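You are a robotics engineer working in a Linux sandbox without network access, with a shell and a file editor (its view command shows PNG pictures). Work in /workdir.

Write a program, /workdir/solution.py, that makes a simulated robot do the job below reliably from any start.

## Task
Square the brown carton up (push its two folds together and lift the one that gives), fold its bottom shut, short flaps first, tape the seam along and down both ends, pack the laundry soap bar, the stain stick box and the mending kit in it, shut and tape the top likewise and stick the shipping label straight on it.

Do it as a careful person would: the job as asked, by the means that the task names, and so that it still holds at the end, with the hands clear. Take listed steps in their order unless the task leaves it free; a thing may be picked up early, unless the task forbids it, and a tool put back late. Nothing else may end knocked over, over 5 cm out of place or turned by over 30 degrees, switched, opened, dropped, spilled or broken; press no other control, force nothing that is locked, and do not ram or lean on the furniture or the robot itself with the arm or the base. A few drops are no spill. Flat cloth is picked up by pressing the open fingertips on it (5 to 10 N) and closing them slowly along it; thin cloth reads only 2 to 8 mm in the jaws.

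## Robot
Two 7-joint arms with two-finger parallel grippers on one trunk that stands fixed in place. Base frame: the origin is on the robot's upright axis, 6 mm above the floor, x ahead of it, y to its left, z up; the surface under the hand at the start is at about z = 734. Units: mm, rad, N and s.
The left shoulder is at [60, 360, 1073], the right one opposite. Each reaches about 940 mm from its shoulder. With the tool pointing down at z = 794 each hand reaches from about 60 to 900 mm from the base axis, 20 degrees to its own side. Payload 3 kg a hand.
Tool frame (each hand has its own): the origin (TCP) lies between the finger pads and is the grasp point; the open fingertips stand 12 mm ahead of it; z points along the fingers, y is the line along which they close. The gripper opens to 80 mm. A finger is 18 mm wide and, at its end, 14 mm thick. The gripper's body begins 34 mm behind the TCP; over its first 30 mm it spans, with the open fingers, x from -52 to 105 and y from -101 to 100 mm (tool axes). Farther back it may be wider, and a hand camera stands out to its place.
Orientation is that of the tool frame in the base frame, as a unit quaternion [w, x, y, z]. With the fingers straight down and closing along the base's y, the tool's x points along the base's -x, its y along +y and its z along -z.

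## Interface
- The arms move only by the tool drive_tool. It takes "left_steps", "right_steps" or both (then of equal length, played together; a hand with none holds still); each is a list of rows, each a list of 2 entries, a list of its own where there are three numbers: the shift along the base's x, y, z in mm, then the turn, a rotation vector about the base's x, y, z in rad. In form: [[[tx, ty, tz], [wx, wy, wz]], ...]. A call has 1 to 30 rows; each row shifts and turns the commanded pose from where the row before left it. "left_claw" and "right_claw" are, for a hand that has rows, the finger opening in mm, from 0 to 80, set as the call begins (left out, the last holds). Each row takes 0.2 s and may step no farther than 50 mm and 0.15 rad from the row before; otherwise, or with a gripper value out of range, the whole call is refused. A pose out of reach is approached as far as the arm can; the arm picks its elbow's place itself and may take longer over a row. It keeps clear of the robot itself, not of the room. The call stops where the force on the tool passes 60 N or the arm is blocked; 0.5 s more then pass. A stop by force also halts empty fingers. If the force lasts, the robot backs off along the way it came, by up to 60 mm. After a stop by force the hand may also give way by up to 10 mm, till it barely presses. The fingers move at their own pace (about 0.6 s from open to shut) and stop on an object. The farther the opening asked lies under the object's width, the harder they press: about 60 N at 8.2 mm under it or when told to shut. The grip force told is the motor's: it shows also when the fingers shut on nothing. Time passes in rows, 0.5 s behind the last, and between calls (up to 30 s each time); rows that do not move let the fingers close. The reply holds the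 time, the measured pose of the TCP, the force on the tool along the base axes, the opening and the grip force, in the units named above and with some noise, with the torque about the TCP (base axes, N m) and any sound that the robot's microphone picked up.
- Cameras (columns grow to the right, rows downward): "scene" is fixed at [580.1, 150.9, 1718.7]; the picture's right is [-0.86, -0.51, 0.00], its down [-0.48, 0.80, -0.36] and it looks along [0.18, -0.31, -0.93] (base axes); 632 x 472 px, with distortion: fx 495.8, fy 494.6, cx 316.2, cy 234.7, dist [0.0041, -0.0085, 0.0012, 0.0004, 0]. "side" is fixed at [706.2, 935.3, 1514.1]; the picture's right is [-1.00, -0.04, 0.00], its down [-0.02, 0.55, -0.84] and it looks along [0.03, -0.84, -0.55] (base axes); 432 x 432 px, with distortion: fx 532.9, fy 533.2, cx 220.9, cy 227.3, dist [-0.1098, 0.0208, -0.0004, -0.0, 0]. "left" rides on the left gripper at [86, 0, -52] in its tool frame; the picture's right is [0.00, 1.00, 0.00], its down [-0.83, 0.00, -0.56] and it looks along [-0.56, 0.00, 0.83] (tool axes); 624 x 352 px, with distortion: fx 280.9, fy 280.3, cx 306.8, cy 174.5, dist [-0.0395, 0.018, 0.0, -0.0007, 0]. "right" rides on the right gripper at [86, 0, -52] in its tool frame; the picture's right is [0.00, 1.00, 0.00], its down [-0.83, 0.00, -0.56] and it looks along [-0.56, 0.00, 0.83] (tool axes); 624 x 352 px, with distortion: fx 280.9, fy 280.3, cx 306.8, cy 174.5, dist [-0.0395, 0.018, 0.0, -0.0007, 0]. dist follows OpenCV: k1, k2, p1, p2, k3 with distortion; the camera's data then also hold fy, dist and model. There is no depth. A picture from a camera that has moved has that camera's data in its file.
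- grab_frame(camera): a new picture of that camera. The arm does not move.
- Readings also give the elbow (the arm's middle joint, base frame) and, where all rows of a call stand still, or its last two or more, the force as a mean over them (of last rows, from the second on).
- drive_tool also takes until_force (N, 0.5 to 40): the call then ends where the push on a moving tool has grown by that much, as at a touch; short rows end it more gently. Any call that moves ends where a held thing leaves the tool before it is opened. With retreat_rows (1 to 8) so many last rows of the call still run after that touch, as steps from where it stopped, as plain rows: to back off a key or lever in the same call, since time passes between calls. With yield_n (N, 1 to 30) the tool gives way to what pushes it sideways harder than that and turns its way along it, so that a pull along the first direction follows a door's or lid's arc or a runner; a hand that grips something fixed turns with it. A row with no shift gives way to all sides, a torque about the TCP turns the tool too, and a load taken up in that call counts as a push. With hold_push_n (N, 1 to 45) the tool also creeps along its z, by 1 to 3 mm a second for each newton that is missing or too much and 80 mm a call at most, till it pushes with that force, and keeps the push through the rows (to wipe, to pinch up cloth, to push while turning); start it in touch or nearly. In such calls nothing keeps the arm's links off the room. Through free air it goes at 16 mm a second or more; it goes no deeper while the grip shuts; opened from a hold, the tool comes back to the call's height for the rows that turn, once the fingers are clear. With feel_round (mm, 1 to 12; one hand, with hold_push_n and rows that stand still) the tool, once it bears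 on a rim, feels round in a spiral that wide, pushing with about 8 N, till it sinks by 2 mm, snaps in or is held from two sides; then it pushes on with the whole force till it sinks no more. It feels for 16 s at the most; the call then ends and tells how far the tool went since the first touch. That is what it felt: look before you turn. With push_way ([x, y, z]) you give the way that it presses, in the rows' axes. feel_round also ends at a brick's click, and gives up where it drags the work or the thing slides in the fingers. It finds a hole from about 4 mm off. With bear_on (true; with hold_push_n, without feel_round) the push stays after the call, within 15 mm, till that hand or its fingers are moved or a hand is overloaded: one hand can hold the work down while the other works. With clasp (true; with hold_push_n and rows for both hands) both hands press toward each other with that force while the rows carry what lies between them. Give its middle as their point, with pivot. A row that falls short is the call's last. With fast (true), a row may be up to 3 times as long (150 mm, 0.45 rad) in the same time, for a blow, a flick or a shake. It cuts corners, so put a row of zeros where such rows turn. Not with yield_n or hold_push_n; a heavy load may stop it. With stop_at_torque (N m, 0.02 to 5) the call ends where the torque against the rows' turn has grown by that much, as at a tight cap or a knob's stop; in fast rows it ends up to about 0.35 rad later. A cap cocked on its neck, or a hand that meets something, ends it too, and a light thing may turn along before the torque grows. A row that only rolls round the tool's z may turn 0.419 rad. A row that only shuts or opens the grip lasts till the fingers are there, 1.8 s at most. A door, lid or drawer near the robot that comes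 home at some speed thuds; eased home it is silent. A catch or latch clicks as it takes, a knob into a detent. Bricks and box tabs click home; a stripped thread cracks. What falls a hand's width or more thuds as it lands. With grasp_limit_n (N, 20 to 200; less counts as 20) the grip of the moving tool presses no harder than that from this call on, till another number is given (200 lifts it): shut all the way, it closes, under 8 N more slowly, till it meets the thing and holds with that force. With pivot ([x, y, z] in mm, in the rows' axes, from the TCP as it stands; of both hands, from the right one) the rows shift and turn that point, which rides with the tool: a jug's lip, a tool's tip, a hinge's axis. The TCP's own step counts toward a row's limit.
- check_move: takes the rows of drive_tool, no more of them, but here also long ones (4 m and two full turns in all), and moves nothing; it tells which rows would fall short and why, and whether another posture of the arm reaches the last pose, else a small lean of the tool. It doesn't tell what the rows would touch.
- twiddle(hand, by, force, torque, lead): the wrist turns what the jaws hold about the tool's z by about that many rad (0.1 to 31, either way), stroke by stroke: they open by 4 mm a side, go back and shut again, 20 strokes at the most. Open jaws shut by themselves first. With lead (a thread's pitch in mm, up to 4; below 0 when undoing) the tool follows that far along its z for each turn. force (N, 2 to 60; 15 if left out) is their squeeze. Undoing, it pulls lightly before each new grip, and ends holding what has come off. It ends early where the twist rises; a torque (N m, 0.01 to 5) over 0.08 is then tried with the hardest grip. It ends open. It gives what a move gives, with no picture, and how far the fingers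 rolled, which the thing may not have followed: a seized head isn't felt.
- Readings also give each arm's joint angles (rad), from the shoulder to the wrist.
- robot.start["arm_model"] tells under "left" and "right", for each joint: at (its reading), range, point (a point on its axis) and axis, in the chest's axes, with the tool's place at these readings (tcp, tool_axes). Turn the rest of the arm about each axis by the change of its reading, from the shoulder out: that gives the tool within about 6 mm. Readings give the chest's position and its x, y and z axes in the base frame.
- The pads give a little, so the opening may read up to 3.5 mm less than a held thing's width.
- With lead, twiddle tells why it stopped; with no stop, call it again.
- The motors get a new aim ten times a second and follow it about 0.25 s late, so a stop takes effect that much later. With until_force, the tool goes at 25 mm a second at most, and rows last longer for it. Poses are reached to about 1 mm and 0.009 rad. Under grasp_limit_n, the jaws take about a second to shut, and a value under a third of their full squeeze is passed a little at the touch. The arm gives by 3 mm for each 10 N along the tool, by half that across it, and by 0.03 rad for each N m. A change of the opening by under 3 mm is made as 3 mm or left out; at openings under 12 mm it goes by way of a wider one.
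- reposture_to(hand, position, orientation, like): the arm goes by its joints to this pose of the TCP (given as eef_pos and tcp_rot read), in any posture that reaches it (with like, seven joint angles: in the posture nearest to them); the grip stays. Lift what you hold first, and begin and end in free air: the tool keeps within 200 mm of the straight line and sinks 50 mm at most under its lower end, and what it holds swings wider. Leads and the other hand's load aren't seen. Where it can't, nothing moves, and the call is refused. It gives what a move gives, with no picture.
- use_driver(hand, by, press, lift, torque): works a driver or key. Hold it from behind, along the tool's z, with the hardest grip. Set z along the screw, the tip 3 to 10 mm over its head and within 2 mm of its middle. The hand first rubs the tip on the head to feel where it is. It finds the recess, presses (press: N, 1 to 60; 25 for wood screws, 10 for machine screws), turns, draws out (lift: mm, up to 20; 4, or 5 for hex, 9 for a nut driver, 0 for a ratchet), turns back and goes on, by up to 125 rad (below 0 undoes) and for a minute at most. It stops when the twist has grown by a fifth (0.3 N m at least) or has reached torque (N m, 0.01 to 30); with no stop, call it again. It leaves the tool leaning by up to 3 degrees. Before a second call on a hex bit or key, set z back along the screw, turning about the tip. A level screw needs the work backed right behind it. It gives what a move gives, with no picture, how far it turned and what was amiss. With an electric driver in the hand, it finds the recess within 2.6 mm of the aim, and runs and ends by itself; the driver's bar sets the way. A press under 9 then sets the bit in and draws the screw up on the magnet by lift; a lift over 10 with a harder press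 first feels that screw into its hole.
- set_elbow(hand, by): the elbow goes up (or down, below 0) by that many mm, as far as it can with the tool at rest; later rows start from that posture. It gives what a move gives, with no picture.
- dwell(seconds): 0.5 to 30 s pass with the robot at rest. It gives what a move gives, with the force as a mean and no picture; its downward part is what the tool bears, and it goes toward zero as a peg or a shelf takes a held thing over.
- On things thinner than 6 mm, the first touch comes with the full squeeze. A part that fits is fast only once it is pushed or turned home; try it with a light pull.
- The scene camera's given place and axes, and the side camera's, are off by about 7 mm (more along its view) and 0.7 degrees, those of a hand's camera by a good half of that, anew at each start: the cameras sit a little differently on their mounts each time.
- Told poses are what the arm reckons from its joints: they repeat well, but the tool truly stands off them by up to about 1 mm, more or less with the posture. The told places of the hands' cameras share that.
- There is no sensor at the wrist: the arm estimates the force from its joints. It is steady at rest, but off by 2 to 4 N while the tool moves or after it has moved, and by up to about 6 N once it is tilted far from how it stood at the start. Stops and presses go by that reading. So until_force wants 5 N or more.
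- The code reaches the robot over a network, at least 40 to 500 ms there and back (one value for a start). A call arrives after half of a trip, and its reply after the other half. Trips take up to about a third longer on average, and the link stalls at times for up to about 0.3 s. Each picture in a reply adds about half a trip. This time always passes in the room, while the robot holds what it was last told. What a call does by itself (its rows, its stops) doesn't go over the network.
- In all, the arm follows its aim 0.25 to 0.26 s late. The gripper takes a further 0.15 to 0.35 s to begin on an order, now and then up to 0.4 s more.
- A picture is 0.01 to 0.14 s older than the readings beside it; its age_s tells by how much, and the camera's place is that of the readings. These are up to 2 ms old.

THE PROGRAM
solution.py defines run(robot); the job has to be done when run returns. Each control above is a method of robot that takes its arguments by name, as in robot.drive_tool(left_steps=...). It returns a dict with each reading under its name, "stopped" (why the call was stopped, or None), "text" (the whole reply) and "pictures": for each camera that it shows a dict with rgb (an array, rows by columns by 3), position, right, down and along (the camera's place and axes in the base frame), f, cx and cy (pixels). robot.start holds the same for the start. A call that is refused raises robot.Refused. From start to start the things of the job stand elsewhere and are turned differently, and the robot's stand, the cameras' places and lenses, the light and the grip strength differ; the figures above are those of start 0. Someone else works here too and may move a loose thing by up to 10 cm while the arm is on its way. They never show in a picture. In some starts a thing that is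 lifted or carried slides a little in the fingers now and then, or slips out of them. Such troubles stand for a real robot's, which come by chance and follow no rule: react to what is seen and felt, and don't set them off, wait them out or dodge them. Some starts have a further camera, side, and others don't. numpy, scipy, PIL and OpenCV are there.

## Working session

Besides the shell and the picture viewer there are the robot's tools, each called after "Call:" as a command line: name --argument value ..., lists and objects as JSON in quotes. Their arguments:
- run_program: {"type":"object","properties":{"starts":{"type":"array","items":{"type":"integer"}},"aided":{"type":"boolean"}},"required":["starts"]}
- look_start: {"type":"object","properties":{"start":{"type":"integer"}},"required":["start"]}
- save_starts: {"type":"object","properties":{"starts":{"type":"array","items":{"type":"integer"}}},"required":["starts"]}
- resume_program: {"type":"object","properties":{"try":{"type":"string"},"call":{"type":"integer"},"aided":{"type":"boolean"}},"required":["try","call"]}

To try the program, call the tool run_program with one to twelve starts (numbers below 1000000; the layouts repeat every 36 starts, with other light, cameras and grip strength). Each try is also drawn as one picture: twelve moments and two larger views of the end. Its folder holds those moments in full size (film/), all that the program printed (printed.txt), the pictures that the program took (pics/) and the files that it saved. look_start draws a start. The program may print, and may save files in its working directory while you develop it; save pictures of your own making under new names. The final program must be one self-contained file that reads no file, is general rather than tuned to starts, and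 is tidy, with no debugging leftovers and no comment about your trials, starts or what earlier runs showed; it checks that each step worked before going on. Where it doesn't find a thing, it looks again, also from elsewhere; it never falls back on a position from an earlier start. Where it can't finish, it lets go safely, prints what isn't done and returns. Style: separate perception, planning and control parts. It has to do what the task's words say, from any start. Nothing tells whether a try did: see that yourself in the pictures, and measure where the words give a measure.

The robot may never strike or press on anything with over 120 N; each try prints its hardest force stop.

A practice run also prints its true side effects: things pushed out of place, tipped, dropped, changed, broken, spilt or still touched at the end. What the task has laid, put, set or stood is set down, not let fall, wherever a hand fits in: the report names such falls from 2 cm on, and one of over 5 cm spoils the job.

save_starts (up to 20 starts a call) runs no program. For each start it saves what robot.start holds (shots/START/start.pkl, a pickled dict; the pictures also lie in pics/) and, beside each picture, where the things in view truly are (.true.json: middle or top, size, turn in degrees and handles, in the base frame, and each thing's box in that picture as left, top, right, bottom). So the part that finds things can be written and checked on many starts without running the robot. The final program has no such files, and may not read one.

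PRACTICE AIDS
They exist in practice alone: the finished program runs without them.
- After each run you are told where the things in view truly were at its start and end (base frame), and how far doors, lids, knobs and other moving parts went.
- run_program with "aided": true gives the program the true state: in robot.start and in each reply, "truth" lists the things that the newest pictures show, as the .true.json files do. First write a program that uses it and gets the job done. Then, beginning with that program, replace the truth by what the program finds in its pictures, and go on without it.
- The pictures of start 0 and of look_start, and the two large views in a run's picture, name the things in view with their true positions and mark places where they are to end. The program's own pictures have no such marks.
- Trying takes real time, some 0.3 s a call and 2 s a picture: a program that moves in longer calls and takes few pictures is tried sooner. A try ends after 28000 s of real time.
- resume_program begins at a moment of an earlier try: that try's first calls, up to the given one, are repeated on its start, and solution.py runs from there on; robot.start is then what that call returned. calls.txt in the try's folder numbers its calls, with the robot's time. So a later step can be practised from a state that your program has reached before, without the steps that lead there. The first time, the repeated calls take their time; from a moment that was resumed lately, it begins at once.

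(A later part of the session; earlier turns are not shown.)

```bash
cd /workdir && cat dev/e1.py dev/e2.py | head -50; ls runs/011_start2; for r in 010 011; do echo $r; cat runs/${r}_start2/log.txt runs/${r}_start2/printed.txt 2>/dev/null | cut -c1-150 | head -40; done
```

```text
def run(robot):
    b=Bot(robot)
    for i,(y,z,x) in enumerate([(-30,900,965),(-190,900,975),(-200,790,905)]):
        b.go('right',*look_pose(A(x,y,z),A(.85,0,-.5),190,Y)); b.pic('right',f'board{i}')
    b.go('right',A(650,-400,1000),DOWN)
    b.go('right',*look_pose(A(690,-480,790),-Z,300,Y)); b.pic('right','gun0')
    b.go('right',*look_pose(A(780,-480,790),-Z,150,Y)); b.pic('right','gun1')
    b.go('right',*look_pose(A(800,-485,775),A(.3,-.6,-.6),150,A(1,.5,0))); b.pic('right','gun2')
    b.go('right',*look_pose(A(800,-485,775),A(.2,-.8,-.35),150,A(1,.25,0))); b.pic('right','gun3')
    b.go('right',A(750,-480,950),DOWN)
    b.go('right',*look_pose(A(800,-485,775),A(.2,.7,-.6),150,A(-1,.3,0))); b.pic('right','gun4')
    b.go('left',*look_pose(A(700,220,815),A(.6,0,-.7),170,Y)); b.pic('left','lab0')
    b.go('left',*look_pose(A(680,220,815),A(.3,-.6,-.3),170,A(1,.5,0))); b.pic('left','lab1')
    b.go('right',A(550,-150,1000),DOWN)
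    b.go('left',*look_pose(A(550,-150,1030),A(0.0,-1,-.1),280,A(1,0,0))); b.pic('left','hand0')
    b.go('right',A(550,-150,1000),rz(rad(90))@DOWN); b.pic('left','hand1')
    b.grip('right',0); b.pic('left','hand2')
def run(robot):
    logto(); b=Bot(robot); W=cframe(b); angles(b)
    move_good(b,'mending kit',(620,380)); move_good(b,'stain stick box',(450,420)); move_good(b,'laundry soap bar',(480,330))
    def L(y,z,t):
        t=rad(t); zz=A(0,-np.sin(t),-np.cos(t)); xx=A(0,-np.cos(t),np.sin(t)); return W.tip(A(0,y,z)-9*xx,zz,x=xx)
    def R(y,z,t):
        t=rad(t); zz=A(0,np.sin(t),-np.cos(t)); xx=A(0,np.cos(t),np.sin(t)); return W.tip(A(0,y,z)-9*xx,zz,x=xx)
    b.both(L(127,120,8),R(-297,120,15),left_claw=45,right_claw=45)
    tl,zl,tr,zr=(8,3,15,8)
    b.both(L(127,15,tl),R(-297,20,tr),tag=None)
    b.both(L(127,zl,tl),R(-297,zr,tr),step=5)
    b.both(L(110,zl,tl),R(-280,zr,tr),step=3)
    def st(a,c):
        t=np.clip(a-25,8,56); a=rad(a); d=unit(A(240+170*np.cos(a),170*np.sin(a)))
        return L(120-c+3*np.sin(a)**4,1+17*np.sin(rad(t))-(2*np.sin(rad(t-8))),t),R(-120-170*np.cos(a)-4*np.sin(a)+c*d[0],2+170*np.sin(a)-c*d[1]*.7,15)
    def arc(a0,a1,c0,c1):
        n=int(abs(a1-a0)/2.5)+2
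        P=[st(a,c) for a,c in zip(np.linspace(a0,a1,n)[1:],np.linspace(c0,c1,n)[1:])]
        b.path(left=[p[0] for p in P],right=[p[1] for p in P],hold=2,tag=str(a1)); angles(b)
    arc(2,15,10,6); arc(15,30,6,2); arc(30,60,2,2);  arc(60,86,2,2); b.pic('side','s1'); angles(b)
    b.go('right',*R(-124,160,0),step=5); angles(b)
    b.go('right',*R(-124,178-49-4,0),step=5); angles(b)
    b.rel('left',W.d(0,20,30),step=4); angles(b)
    b.go('left',W(-150,150,330),rz(-1)@DOWN); angles(b)
    b.pic('left','s2')
    def palm(a,dz): a=rad(a); return R(-124-170*np.cos(a),8+170*np.sin(a)-49+dz,0)
    def parc(a0,a1,dz):
        b.path(right=[palm(a,dz) for a in np.linspace(a0,a1,8)[1:]],hold=2,tag=str(a1)); angles(b)
    for a in (90,100,110,120,130,140): parc(a,a+10,-4 if a<110 else -2)
    b.pic('left','s3')
    for a in (150,140,130,120,110,100): parc(a,a-10,0)
    b.rel('right',W.d(0,-50,100),step=5); angles(b)
    b.r.dwell(seconds=20);b.pic('left','s4'); angles(b)
calls.txt
film
film.png
log.txt
printed.txt
solution.py
010
      [602.0, -132.0, 735.0] -84.0 0 bw=178 lw=2 rw=2
[1]  t=41.6 |l 587,5,864 e -0.4,0.2,-0.0 F -0.1,-0.7,-1.3 g44 |r 629,-392,875 e -0.4,0.0,0.1 F -2.1,0.3,1.9 g80 
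[3]  t=44.0 |l 587,5,747 e -1.0,0.4,0.7 F -0.8,-0.5,-0.4 g44 |r 630,-392,763 e 0.2,0.3,0.2 F -1.2,0.2,2.6 g80 
[4]  t=45.7 |l 590,-3,746 e 0.9,9.2,-0.6 F -2.7,16.3,0.2 g44 |r 629,-385,764 e 1.3,-9.6,1.4 F 0.8,-16.9,-0.8 g80 
[5] 15 t=47.9 |l 589,-2,746 e -0.3,5.6,-1.0 F -0.8,7.5,-0.8 g44 |r 628,-379,802 e 0.8,-4.7,1.2 F -1.3,-9.0,-0.1 g80 
      [600.0, -132.0, 735.0] -84.0 0 bw=165 lw=15 rw=15
[6] 30 t=50.2 |l 588,-1,746 e -0.9,3.2,-0.8 F -0.7,4.5,-1.4 g44 |r 627,-366,843 e 0.6,-3.1,0.9 F -0.9,-5.5,0.8 g80 
      [599.0, -131.0, 739.0] -84.0 2 bw=156 lw=24 rw=24
[7] 60 t=53.8 |l 587,2,748 e -1.3,1.2,0.2 F -0.3,0.5,-1.7 g44 |r 620,-302,906 e -0.2,-0.2,0.4 F -1.1,-2.5,-0.1 g80 
      [599.0, -131.0, 740.0] -83.0 1 bw=120 lw=60 rw=60
[8] 90 t=57.4 |l 587,4,752 e -0.8,1.0,0.1 F -1.3,1.0,-3.0 g44 |r 611,-219,930 e 0.2,-0.3,-0.1 F -2.0,-2.1,1.4 g80 
      [600.0, -130.0, 744.0] -83.0 4 bw=88 lw=92 rw=92
[9]  t=59.3 |r 612,-213,926 e 1.6,0.5,10.4 F 0.3,-2.2,18.9 g80 
      [601.0, -130.0, 742.0] -83.0 4 bw=87 lw=93 rw=93
[10]  t=60.9 |l 586,14,752 e -0.2,0.8,0.6 F -2.3,-1.2,-1.5 g44 
      [601.0, -129.0, 735.0] -83.0 0 bw=94 lw=86 rw=86
[11]  t=62.8 |l 579,73,1002 e -1.5,0.5,0.1 F -1.8,0.5,-1.3 g44 
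      [601.0, -129.0, 735.0] -83.0 0 bw=94 lw=86 rw=86
[12]  t=66.4 |l 387,-51,1003 e -0.5,0.2,-0.5 F -0.2,0.9,-1.5 g44 
      [601.0, -128.0, 735.0] -83.0 0 bw=94 lw=86 rw=86
[14]  t=68.4 |r 608,-184,921 e 0.7,0.4,5.9 F -1.9,-1.8,12.8 g80 
      [601.0, -128.0, 735.0] -83.0 0 bw=84 lw=96 rw=96
[15]  t=70.4 |r 605,-155,910 e 0.2,0.5,2.8 F -0.9,-0.1,8.6 g80 
      [602.0, -143.0, 735.0] -83.0 0 bw=69 lw=111 rw=111
[16]  t=72.3 |r 602,-129,900 e -0.2,-0.1,1.5 F 0.3,-0.7,6.5 g80 
      [602.0, -140.0, 735.0] -83.0 0 bw=60 lw=120 rw=120
[17]  t=74.3 |r 599,-105,882 e 0.3,-0.0,0.6 F -1.5,-0.3,4.7 g80 
      [603.0, -141.0, 735.0] -83.0 0 bw=50 lw=130 rw=130
[18]  t=76.2 |r 599,-84,872 e 2.2,-0.1,11.8 F -0.7,-5.5,21.5 g80 
      [604.0, -131.0, 735.0] -83.0 0 bw=45 lw=135 rw=135
[20]  t=78.3 |r 599,-105,883 e -0.1,-0.3,0.5 F -0.1,-0.5,2.4 g80 
      [603.0, -141.0, 735.0] -83.0 0 bw=50 lw=130 rw=130
[21]  t=80.2 |r 601,-129,900 e -0.4,-0.3,0.7 F -0.8,1.4,1.8 g80 
      [602.0, -143.0, 735.0] -83.0 0 bw=60 lw=120 rw=120
[22]  t=82.2 |r 605,-156,910 e 0.1,-0.3,0.8 F -1.0,0.0,1.1 g80 
      [604.0, -152.0, 735.0] -83.0 0 bw=68 lw=112 rw=112
[23]  t=84.2 |r 608,-184,918 e 0.1,-0.1,1.6 F -1.7,2.1,4.8 g80 
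      [604.0, -154.0, 735.0] -83.0 0 bw=77 lw=103 rw=103
[24]  t=86.1 |r 611,-214,922 e 0.4,-0.2,3.1 F 1.1,0.7,6.4 g80 
      [604.0, -154.0, 735.0] -83.0 0 bw=87 lw=93 rw=93
011
      bw=50 lw=130 rw=130
[1]  t=75.7 |r 598,-94,872 e -0.1,-0.1,1.0 F 0.6,-2.5,5.9 g80 
      bw=45 lw=135 rw=135
[1] dwell t=106.2 |r 598,-94,872 e -0.2,0.0,1.0 F 0.4,-2.5,6.1 g80 
[1] dwell t=136.8 |r 598,-94,872 e -0.3,0.1,1.0 F 0.3,-2.4,6.1 g80 
[2]  t=141.9 |r 616,-258,922 e 0.3,-0.9,3.7 F -0.8,0.3,7.1 g80 
      bw=91 lw=89 rw=89
[3]  t=142.7 |r 615,-257,928 e -0.1,0.1,0.2 F -0.6,0.3,0.9 g80 
      bw=91 lw=89 rw=89
[4]  t=174.2 |r 615,-257,929 e -0.3,0.3,0.2 F -0.6,-0.9,0.5 g80 
      bw=91 lw=89 rw=89
Traceback (most recent call last):
  File "solution.py", line 160, in run
    W=cframe(b); a=b.T['brown carton left wall']['now']
  File "solution.py", line 113, in cframe
    c=b.T['brown carton']; return Fr(A(c['centre'][0],c['centre'][1],c['centre'][2]-2),rz(rad(c['yaw']+90)))
      ~~~^^^^^^^^^^^^^^^^
KeyError: 'brown carton'
```

```bash
cd /workdir && sed -n '/^def run/,$p' runs/010_start2/solution.py; sed -n '/^def run/,$p' runs/013_start2/solution.py;  sed -n '/^def run/,$p' runs/018_start2/solution.py | tail -12
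```

```text
def run(robot):
    logto(); b=Bot(robot); W=Fr(A(602,-132,733),rz(rad(6))); angles(b)
    square(b,W)
    b.go('right',*RR(W,-122,171,0),step=3,turn=.04); angles(b)
    b.rel('left',W.d(0,10,0),step=2); angles(b)
    b.rel('left',W.d(0,60,250)); angles(b)
    b.go('left',*W.tip((-200,100,260),(.5,-.3,-1),x=(-1,0,0))); b.pic('left','s0'); angles(b)
    def at(a,dz): return RR(W,-122-170*np.cos(rad(a)),8+170*np.sin(rad(a))+dz,0)
    for a in (100,110,120,130,140):
        b.path(right=[at(t,-5 if a<115 else -2) for t in np.linspace(a-10,a,6)[1:]],hold=2); angles(b)
        if np.linalg.norm(b.F('right'))>30: break
    b.pic('left','s1')
    for a in range(a-10,60,-10):
        b.path(right=[at(t,-4 if a<115 else -1) for t in np.linspace(a+10,a,6)[1:]],hold=2); angles(b)
    b.pic('left','s2')
    b.rel('right',Z*80,step=5); b.pic('left','s3'); angles(b)
def run(robot):
    logto(); b=Bot(robot); W=Fr(A(602,-143,733),rz(rad(6)))
    b.both((W(-100,150,330),None),(W(0,-150,280),None))
    stand(b,W)
    C=Fr(W(-12,0,0),W.R)
    def run(L,**kw): b.path(left=[flap_pose(C,1,*p) for p in L],right=[flap_pose(C,-1,*p) for p in L],**kw); angles(b)
    run([(170,340)],left_claw=80,right_claw=80); look(b,'a'); print(b.fresh)
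    def fa(a,r): a=rad(a); return (122-r*np.sin(a)+9*np.cos(a),183+r*np.cos(a)+4*np.sin(a))
    run([(150,250),fa(0,65)])
    run([fa(a,65-a*.2) for a in range(5,46,5)],hold=2)
    run([fa(a,65-a*.2) for a in range(50,86,5)],hold=2); b.pic('left','b_l')
    run([fa(a,65-a*.2) for a in range(80,-1,-10)],hold=2)
    run([fa(a,65-a*.2) for a in range(10,111,10)],hold=2)
    run([fa(a,65-a*.2) for a in range(115,131,5)],hold=2); look(b,'b')
    run([fa(a,65-a*.2) for a in range(120,29,-10)],hold=2); look(b,'c')
    def g(*L,**kw):
        b.path(right=[gun_pose(C,*p) for p in L],hold=3,tag=str(L[-1]),**kw)
        p,R=b.pose('right'); print('    roller',fm(C.inv(p+R@DOWN@(ROLLER-GRASP))),'M',mom(b,'right'),'Fl',fm(b.F('left')),end=''); angles(b)
    g((145,0+132,0))
    for x in (138,134,130,126): g((x,132,0),step=2)
    look(b,'a')
    for z in (140,150,165,180,189): g((128,z,0),step=4)
    look(b,'b')
    g((128,193,10),(124,196,20),step=2)
    g((115,196,25),step=4)
    for x in (100,80): g((x,196,25),step=4)
    look(b,'c')
```

```bash
cd /workdir && ls && ls dev src tools && wc -l dev/*.py src/*.py tools/*.py
```

```text
dev
last
mk
pics
runs
shots
solution.py
src
start0
tools
v
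dev:
bkin.py
e1.py
e10.py
e11.py
e12.py
e13.py
e14.py
e2.py
e3.py
e4.py
e5.py
e6.py
e7.py
e8.py
e9.py
kin.py
lib0.py
sq.py

src:
00_head.py
10_vision.py

tools:
crop.py
data.py
mont.py
ortho.py
pv.py
top.py
   26 dev/bkin.py
   17 dev/e1.py
   16 dev/e10.py
   16 dev/e11.py
   16 dev/e12.py
   10 dev/e13.py
   30 dev/e14.py
   33 dev/e2.py
   27 dev/e3.py
   19 dev/e4.py
   17 dev/e5.py
   14 dev/e6.py
   11 dev/e7.py
   12 dev/e8.py
   16 dev/e9.py
   26 dev/kin.py
  132 dev/lib0.py
   62 dev/sq.py
  116 src/00_head.py
  343 src/10_vision.py
    7 tools/crop.py
    7 tools/data.py
   14 tools/mont.py
   21 tools/ortho.py
   25 tools/pv.py
    9 tools/top.py
 1042 total
```

```bash
cd /workdir && cat src/00_head.py src/10_vision.py
```

```text
"""Erect a flat carton, tape its bottom, pack three goods, tape its top and label it.

Parts: measures, perception (hand cameras), planning (reach and clearance),
control (arm motion) and the job itself. Units are mm, N, s and rad; angles
in tables of poses are degrees.
"""
import itertools
from collections import namedtuple

import cv2
import numpy as np
from scipy.optimize import least_squares
from scipy.spatial.transform import Rotation

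X, Y, Z = np.eye(3)
HANDS = ("left", "right")
SIDE = {"left": 1, "right": -1}
rad = np.radians


class Failure(Exception):
    """A step of the job cannot be done."""


def vec(*values):
    return np.array(values, float)


def unit(v):
    return np.asarray(v, float) / np.linalg.norm(v)


def turn(rotvec):
    return cv2.Rodrigues(np.asarray(rotvec, float))[0]


def rotvec(matrix):
    return Rotation.from_matrix(matrix).as_rotvec()


def wrap(angle, period=2 * np.pi):
    return (angle + period / 2) % period - period / 2


def axes(z, x):
    """The rotation with that z axis whose x axis is nearest to x."""
    z = unit(z)
    x = unit(x - z * np.dot(x, z))
    return np.c_[x, np.cross(z, x), z]


class Pose:
    """A place p and a rotation R; calling it maps local points to its parent's frame."""

    def __init__(self, p, R=np.eye(3)):
        self.p, self.R = np.asarray(p, float), R

    def __call__(self, *point):
        return self.p + np.asarray(point[0] if len(point) == 1 else point, float) @ self.R.T

    def __matmul__(self, other):
        return Pose(self(other.p), self.R @ other.R)

    def __add__(self, shift):
        return Pose(self.p + shift, self.R)

    def local(self, point):
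        return (np.asarray(point, float) - self.p) @ self.R

    def inverse(self):
        return Pose(-self.p @ self.R, self.R.T)

    def toward(self, other, part):
        return Pose(self.p + part * (other.p - self.p), turn(part * rotvec(other.R @ self.R.T)) @ self.R)

    @property
    def yaw(self):
        return np.arctan2(self.R[1, 0], self.R[0, 0])


def flat(x, y, z, yaw):
    return Pose((x, y, z), turn(Z * yaw))


def block(x, y, z):
    """The corners of the box with those three ranges."""
    return np.array(list(itertools.product(x, y, z)), float)


def drum(x, y, radius, heights):
    angles = np.linspace(0, 2 * np.pi, 28, endpoint=False)
    return np.array([(x + radius * np.cos(a), y + radius * np.sin(a), z) for a in angles for z in heights])


# ----------------------------------------------------------------------------
# Measures of the hand and of the things
# ----------------------------------------------------------------------------

DOWN = axes(-Z, -X)
FINGERTIP = 12
CAMERA = Pose((86, 0, -52), np.c_[Y, unit((-.8275, 0, -.5615)), unit((-.5615, 0, .8275))])

SOAP, STICK, KIT = "laundry soap bar", "stain stick box", "mending kit"
GOODS = {SOAP: vec(95, 50, 34), STICK: vec(100, 36, 36), KIT: vec(85, 52, 28)}

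# The standing carton's frame lies on the table under its middle, x along the seam.
HALF_LONG, HALF_WIDE, OPEN_HEIGHT, SHUT_HEIGHT, FLAP = 124, 89, 189, 105.5, 85
# The flat carton's frame lies under the middle of its lower long wall, y toward the left fold.
LEFT_FOLD, RIGHT_FOLD, HALF_TUBE = 120, -290, 136.5

# The gun's frame lies on the table under its middle, x toward its head.
GUN_GRASP, GUN_ROLLER, GUN_HUB = vec(-40, -18, 29), vec(141, -50, 29), vec(39, 9, 54)

# The label's frame lies on the table under its middle, x from its free end to the feeder.
LABEL_LONG, LABEL_WIDE, FEEDER_HEIGHT = 114, 76, 75


# ----------------------------------------------------------------------------
# Perception: pictures, colours, and models fitted to outlines
# ----------------------------------------------------------------------------

TABLE_CHROMA = vec(-.11, -.25)
HUES = {"table": (68, 146, .09), "brown": (8, 42, .30), "yellow": (42, 64, .33),
        "teal": (152, 197, .25), "blue": (198, 245, .28), "purple": (255, 330, .15)}
EVIDENCE = {
    "card": (-.6, {"table": -1, "yellow": .3, "brown": 1}),
    "blue": (-1, {"blue": 1}),
    "roll": (-.3, {"table": -1, "brown": 1, "blue": .3}),
    "label": (-1, {"white": 1}),
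    "feeder": (.3, {"table": -1, "brown": -1, "yellow": -1, "dark": 1}),
    SOAP: (-.4, {"table": -1, "pale": .5, "brown": -.05, "purple": -1, "teal": -1, "yellow": 1}),
    STICK: (-.2, {"table": -1, "pale": .5, "brown": -1, "yellow": -1, "purple": -1, "teal": 1}),
    KIT: (-.2, {"table": -1, "pale": .5, "brown": -1, "yellow": -1, "teal": -1, "purple": 1}),
}

Part = namedtuple("Part", "stuff corners")
Fit = namedtuple("Fit", "values support count")


class View:
    """A picture of a hand camera; mount is that camera's shared error estimate."""

    def __init__(self, picture, mount, gap, chroma=None):
        self.raw = picture["rgb"].astype(np.float32) / 255
        self.told = Pose(picture["position"], np.c_[picture["right"], picture["down"], picture["along"]])
        self.focal = vec(picture["f"], picture.get("fy", picture["f"]))
        self.centre = vec(picture["cx"], picture["cy"])
        self.dist = vec(*picture.get("dist", [0] * 5))
        self.mount = mount
        self.chroma = self._table_chroma(chroma)
        red, blue = np.exp(TABLE_CHROMA - self.chroma)
        self.rgb = cv2.GaussianBlur(self.raw * np.float32([red, 1, blue]), (0, 0), .8)
        self.seen = self._beside_fingers(gap)
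        self.colours = self._classify()
        self._evidence = {}

    def _table_chroma(self, earlier):
        small = cv2.resize(self.raw, None, fx=.25, fy=.25, interpolation=cv2.INTER_AREA).reshape(-1, 3) + .02
        chroma = np.log(small[:, [0, 2]] / small[:, 1:2])
        green = (chroma.sum(1) < -.15) & (chroma[:, 0] < .03) & (small[:, 1] > .2) & (small[:, 1] < .98)
        if green.mean() > .08:
            return np.median(chroma[green], 0)
        return TABLE_CHROMA if earlier is None else earlier

    def _beside_fingers(self, gap):
        seen = np.ones(self.raw.shape[:2], np.uint8)
        for side in (1, -1):
            finger = np.r_[block((-15, 15), (-7, 21), [18]), block((-16, 16), (-6, 36), [-40])] + Y * gap / 2
            outline = self._to_pixels(CAMERA.local(finger * (1, side, 1)))
            cv2.fillConvexPoly(seen, cv2.convexHull(outline.astype(np.int32)), 0)
        return seen > 0

    def _classify(self):
        hue, saturation, value = cv2.split(cv2.cvtColor(self.rgb, cv2.COLOR_RGB2HSV))
        found = {name: (hue >= low) & (hue < high) & (saturation > least) & (value > .07)
                 for name, (low, high, least) in HUES.items()}
        level = np.median(value[found["table"]]) if found["table"].any() else .6
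        found["lit table"] = found["table"] & (value > .55 * level)
        found["dark"] = ~found["table"] & (value < .35 * level)
        found["pale"] = (saturation < .33) & (value > np.where(found["table"], 1.35, .9) * level)
        white = (saturation < .22) & (value > np.where(found["table"], 1.3, .95) * level)
        found["white"] = cv2.morphologyEx(white.astype(np.uint8), cv2.MORPH_CLOSE, np.ones((3, 3))) > 0
        return {name: mask & self.seen for name, mask in found.items()}

    def evidence(self, stuff):
        """For each pixel, from -1 to 1, how much it looks like that stuff."""
        if stuff not in self._evidence:
            other, weights = EVIDENCE[stuff]
            image = np.float32(other) * self.seen
            for colour, weight in weights.items():
                image[self.colours[colour]] = weight
            self._evidence[stuff] = image
        return self._evidence[stuff]

    @property
    def camera(self):
        return self.told @ Pose(self.mount[:3], turn(self.mount[3:]))

    def _to_pixels(self, points):
        x, y = np.clip(points[:, :2] / np.maximum(points[:, 2:], 1), -3, 3).T
        k1, k2, p1, p2, k3 = self.dist
        r = np.minimum(x * x + y * y, 2.2)
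        gain = 1 + r * (k1 + r * (k2 + r * k3))
        bent = np.c_[x * gain + 2 * p1 * x * y + p2 * (r + 2 * x * x), y * gain + 2 * p2 * x * y + p1 * (r + 2 * y * y)]
        return bent * self.focal + self.centre

    def project(self, points):
        points = np.asarray(points, float)
        return self._to_pixels(self.camera.local(points.reshape(-1, 3))).reshape(*points.shape[:-1], 2)

    def on_level(self, pixel, z):
        """The point at height z that shows at that pixel."""
        matrix = np.r_[np.c_[np.diag(self.focal), self.centre], [Z]]
        x, y = cv2.undistortPoints(np.float64([[pixel]]), matrix, self.dist).ravel()
        origin, ray = self.camera.p, self.camera.R @ (x, y, 1)
        return origin + ray * (z - origin[2]) / min(ray[2], -1e-3)

    def at(self, image, points):
        return sample(image, self.project(points))

    def blobs(self, colour, z, most=3):
        """Where the largest patches of a colour lie, if they are at height z."""
        mask = cv2.morphologyEx(self.colours[colour].astype(np.uint8), cv2.MORPH_OPEN, np.ones((3, 3)))
        _, _, stats, middles = cv2.connectedComponentsWithStats(cv2.dilate(mask, np.ones((5, 5))))
        order = 1 + np.argsort(-stats[1:, cv2.CC_STAT_AREA])[:most]
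        return [self.on_level(middles[k], z) for k in order if stats[k, cv2.CC_STAT_AREA] > 90]


def sample(image, pixels):
    spots = np.float32(pixels).reshape(-1, pixels.shape[-2], 2)
    found = cv2.remap(np.float32(image), spots, None, cv2.INTER_LINEAR)
    return found.reshape(pixels.shape[:-1] + image.shape[2:])


def coverage(parts, views):
    """The evidence inside the parts' silhouettes, summed over the views."""
    total = 0.
    for view, stuff in itertools.product(views, {part.stuff for part in parts}):
        image = view.evidence(stuff)
        outlines = [view.project(part.corners) for part in parts if part.stuff == stuff]
        low = np.clip(np.vstack(outlines).min(0), 0, image.shape[::-1]).astype(int)
        high = np.clip(np.vstack(outlines).max(0) + 1, 0, image.shape[::-1]).astype(int)
        window = image[low[1]:high[1], low[0]:high[0]]
        if window.size:
            mask = np.zeros(window.shape, np.uint8)
            for outline in outlines:
                cv2.fillConvexPoly(mask, cv2.convexHull(np.int32(8 * (outline - low))), 1, shift=3)
            total += cv2.mean(window, mask)[0] * cv2.countNonZero(mask)
    return total


def search(model, guesses, steps, views):
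    """The model's values that cover the most evidence, climbing from the best guesses."""
    def score(values):
        return coverage(model(values), views)

    def climb(values):
        best = score(values)
        for scale in (1, .5, .25):
            moves = [sign * scale * move for move in np.diag(steps) if move.any() for sign in (1, -1)]
            for _ in range(20):
                scores = [score(values + move) for move in moves]
                if max(scores) <= best:
                    break
                values, best = values + moves[int(np.argmax(scores))], max(scores)
        return values

    return max(map(climb, sorted(np.array(guesses, float), key=score, reverse=True)[:4]), key=score)


def silhouette(parts, view):
    """Points along the outline: their weights on the corners, pixels, outward normals and stuffs."""
    pixels = [view.project(part.corners) for part in parts]
    hulls = [cv2.convexHull(np.float32(p), returnPoints=False).ravel() for p in pixels]
    corners = np.vstack([part.corners for part in parts])
    pick = np.split(np.eye(len(corners)), np.cumsum([len(p) for p in pixels])[:-1])
    weights, ways, stuffs = [], [], []
    covered = {part.stuff: np.zeros(view.seen.shape, np.uint8) for part in parts}
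    for part, spots, hull, rows in zip(parts, pixels, hulls, pick):
        first = len(weights)
        for a, b in zip(hull, np.roll(hull, -1)):
            count = int(np.clip(np.linalg.norm(spots[b] - spots[a]) / 5, 1, 60))
            for t in (np.arange(count) + .5) / count:
                weights.append((1 - t) * rows[a] + t * rows[b])
                ways.append(unit(part.corners[b] - part.corners[a]))
                stuffs.append(part.stuff)
        outline = view.project(np.array(weights[first:]) @ corners)
        cv2.fillPoly(covered[part.stuff], [np.int32(8 * outline)], 1, shift=3)
    weights, stuffs = np.array(weights), np.array(stuffs)
    spots = view.project(weights @ corners)
    normals = (view.project(weights @ corners + ways) - spots) @ [[0, -1], [1, 0]]
    normals /= np.linalg.norm(normals, axis=1, keepdims=True) + 1e-9
    keep = sample(view.seen, spots[:, None] + vec(-4, 4)[:, None] * normals[:, None]).min(1) > .99
    for stuff, mask in covered.items():
        keep &= (stuffs != stuff) | (sample(mask, spots + 2.5 * normals) < .01)
    return weights[keep], spots[keep], normals[keep], stuffs[keep]


def find_edges(view, spots, normals, stuffs, reach):
    """Where the stuff ends along each normal, and whether it does so within reach pixels."""
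    offsets = np.arange(-reach - 3.5, reach + 4)
    lines = spots[:, None] + offsets[:, None] * normals[:, None]
    profiles = np.zeros(lines.shape[:2])
    for stuff in set(stuffs):
        profiles[stuffs == stuff] = sample(view.evidence(stuff), lines[stuffs == stuff])
    drops = np.lib.stride_tricks.sliding_window_view(profiles, 8, 1) @ vec(1, 1, 1, 1, -1, -1, -1, -1) / 4
    places = np.arange(-reach, reach + 1)
    best = np.argmax(drops - .2 * np.abs(places) / reach, 1)
    rough = spots + places[best, None] * normals
    colours = sample(view.raw, rough[:, None] + np.linspace(-2.5, 2.5, 21)[:, None] * normals[:, None])
    change = colours[:, :1] - colours[:, -1:]
    inside = np.sum((colours - colours[:, -1:]) * change, 2) / (np.sum(change ** 2, 2) + 1e-6)
    fine = 5.25 * (np.clip(inside, 0, 1).mean(1) - .5)
    return rough + fine[:, None] * normals, drops[np.arange(len(best)), best] > .7


def fit(model, values, spreads, views, reaches=(9, 5, 3)):
    """Fits the model's outline to the edges seen; spreads say how well the values are known."""
    prior = values = np.array(values, float)
    for reach in reaches:
        sightings, total = [], 0
        for view in views:
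            weights, spots, normals, stuffs = silhouette(model(values), view)
            total += len(spots)
            if len(spots):
                edges, found = find_edges(view, spots, normals, stuffs, reach)
                sightings.append((view, weights[found], edges[found], normals[found]))

        def misfit(scaled):
            corners = np.vstack([part.corners for part in model(prior + scaled * spreads)])
            gaps = [np.sum((view.project(w @ corners) - e) * n, 1) for view, w, e, n in sightings]
            return np.concatenate([scaled] + [np.sign(gap) * np.sqrt(np.log1p(gap ** 2)) for gap in gaps])

        solved = least_squares(misfit, (values - prior) / spreads, max_nfev=25)
        values = prior + solved.x * spreads
    close = int(np.sum(np.abs(solved.fun[len(values):]) < 1.2))
    return Fit(values, close / max(total, 1), close)


def placed(parts, values, table):
    pose = flat(values[0], values[1], table, values[2])
    return [Part(part.stuff, pose(part.corners)) for part in parts]


def good_parts(name):
    length, width, height = GOODS[name]
    return [Part(name, block((-length / 2, length / 2), (-width / 2, width / 2), (0, height)))]


def flat_carton_parts():
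    def panel(half, left, right):
        return Part("card", np.array([(x, y, z + dz) for x in (-half, half) for y, z in (left, right) for dz in (-2, 2)]))

    return [panel(HALF_TUBE, (118, 2), (-118, 2)), panel(HALF_TUBE - 4, (-122, 2), (-288, 8)),
            panel(HALF_TUBE - 4, (118, 6), (-48, 12)), panel(HALF_TUBE, (-52, 12), (-288, 12)),
            panel(50.5, (LEFT_FOLD, 6), (-50, 12)), panel(50.5, (-50, 12), (RIGHT_FOLD, 12))]


def tube_parts(angle):
    """The opened carton lying on a long wall, its end walls raised to that angle."""
    top = vec(0, -170 * np.cos(angle), 8 + 170 * np.sin(angle))
    long_walls = block((-HALF_TUBE, HALF_TUBE), (-120, 120), [0])
    end_walls = block((4 - HALF_TUBE, HALF_TUBE - 4), (-HALF_LONG, HALF_LONG), [2])
    return [Part("card", np.r_[long_walls, long_walls + top, end_walls, end_walls + top - 4 * Z])]


def standing_parts(height, skew, long_flaps=(), short_flaps=()):
    """The standing carton up to the height of its shut top, and its raised flaps (angles inward)."""
    shapes = [block((-HALF_LONG, HALF_LONG), (-HALF_WIDE, HALF_WIDE), (0, height - 4))]
    for side, angle in zip((1, -1), long_flaps):
        shapes.append(Pose((0, side * 87, height - 2), turn(X * side * angle))(block((-119, 119), (-2, 2), (0, FLAP))))
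    for side, angle in zip((1, -1), short_flaps):
        shapes.append(Pose((side * 122, 0, height - 6), turn(-Y * side * angle))(block((-2, 2), (-83, 83), (0, FLAP))))
    return [Part("card", corners + skew * corners[:, 1:2] * X) for corners in shapes]


GUN_PARTS = [Part("blue", block((-153, -22), (-28, -8), (13, 45))), Part("blue", drum(*GUN_HUB[:2], 37, [GUN_HUB[2]])),
             Part("roll", drum(*GUN_HUB[:2], 53.5, (5, 53)))]
LABEL_PART = Part("label", block((-LABEL_LONG / 2, LABEL_LONG / 2), (-LABEL_WIDE / 2, LABEL_WIDE / 2), [0]))
FEEDER_PARTS = [Part("label", LABEL_PART.corners + Z * FEEDER_HEIGHT),
                Part("feeder", block((-33, 85), (-60, 60), (0, FEEDER_HEIGHT)))]


def locate(parts, guesses, views, table, step=8., least=.45):
    """The pose on the table at which the parts match the views, or None."""
    def model(values):
        return placed(parts, values, table)

    if not len(guesses):
        return None
    size = np.ptp(np.vstack([part.corners for part in parts]), axis=0).max()
    rough = search(model, guesses, (step, step, 2 * step / size), views)
    found = fit(model, rough, vec(15, 15, .2), views)
    if found.support < least or found.count < 14 or coverage(model(found.values), views) <= 0:
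        return None
    return flat(found.values[0], found.values[1], table, found.values[2])


def guesses_at(points, anchor, yaws):
    """Poses at which a thing's point anchor lies at one of the points."""
    return [(*(point - turn(Z * yaw) @ anchor)[:2], yaw) for point in points for yaw in rad(yaws)]


def find_flat_carton(views, table):
    middles = [point for view in views for point in view.blobs("brown", table + 10, 2)]
    guesses = guesses_at(middles, Y * (LEFT_FOLD + RIGHT_FOLD) / 2, np.arange(-45, 46, 15))
    return locate(flat_carton_parts(), guesses, views, table, 20.)


def find_good(name, views, table):
    colour = {SOAP: "yellow", STICK: "teal", KIT: "purple"}[name]
    middles = [point for view in views for point in view.blobs(colour, table + 20)]
    return locate(good_parts(name), guesses_at(middles, 0 * X, np.arange(0, 180, 20)), views, table)


def find_gun(views, table):
    hubs = [point for view in views for point in view.blobs("blue", table + GUN_HUB[2])]
    return locate(GUN_PARTS, guesses_at(hubs, GUN_HUB, np.arange(-90, 91, 6)), views, table, least=.35)


def find_label(views, table):
    middles = [point for view in views for colour, height in (("white", FEEDER_HEIGHT), ("dark", 45))
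               for point in view.blobs(colour, table + height, 5)]
    return locate(FEEDER_PARTS, guesses_at(middles, 0 * X, np.arange(-60, 61, 15)), views, table)


def ground_map(views, colour, points):
    """The share of the views seeing each point that show the colour there, and whether any sees it."""
    seeing = sum(view.at(view.seen, points) for view in views)
    return sum(view.at(view.colours[colour], points) for view in views) / np.maximum(seeing, 1), seeing > .5


def strongest_line(points, normals_around=0.):
    """The line across x that most of the points lie on, as a pose at their middle with x as its normal."""
    def members(angle):
        depth = points[:, :2] @ (np.cos(angle), np.sin(angle))
        near = np.abs(depth[:, None] - depth) < 7
        return near[np.argmax(near.sum(1))]

    line = points[max(map(members, rad(np.arange(-45, 46))), key=np.sum)]
    slope = np.polyfit(line[:, 1], line[:, 0], 1)[0]
    ends = line[np.argsort(line[:, 1])[[0, -1]]]
    return flat(*ends.mean(0), -np.arctan(slope)), np.linalg.norm(ends[1] - ends[0])


def find_bounds(views, table):
    """The table's front edge and the foot of the board behind the work; None for one not seen."""
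    grid = np.stack(np.meshgrid(np.arange(250, 1200, 4.), np.arange(-750, 500, 8.), [table]), -1)[:, :, 0]
    top, seen = ground_map(views, "lit table", grid)
    bare = seen & (ground_map(views, "table", grid)[0] < .2)
    white = ground_map(views, "white", grid)[0] + ground_map(views, "pale", grid)[0] > .5

    def run(mask, first, last):
        return np.all([np.roll(mask, -k, 1) for k in range(first, last)], 0)

    starts = run(top > .3, 0, 5) & run(top <= .3, -1, 0) & run(bare, -16, -8)
    ends = run(top > .3, -8, -3) & run(~white, -1, 0) & run(white, 0, 2) & run(bare, 2, 30)
    edge, board = (strongest_line(grid[mask]) if mask.sum() > 12 else (None, 0) for mask in (starts, ends))
    return edge[0], board[0]
```

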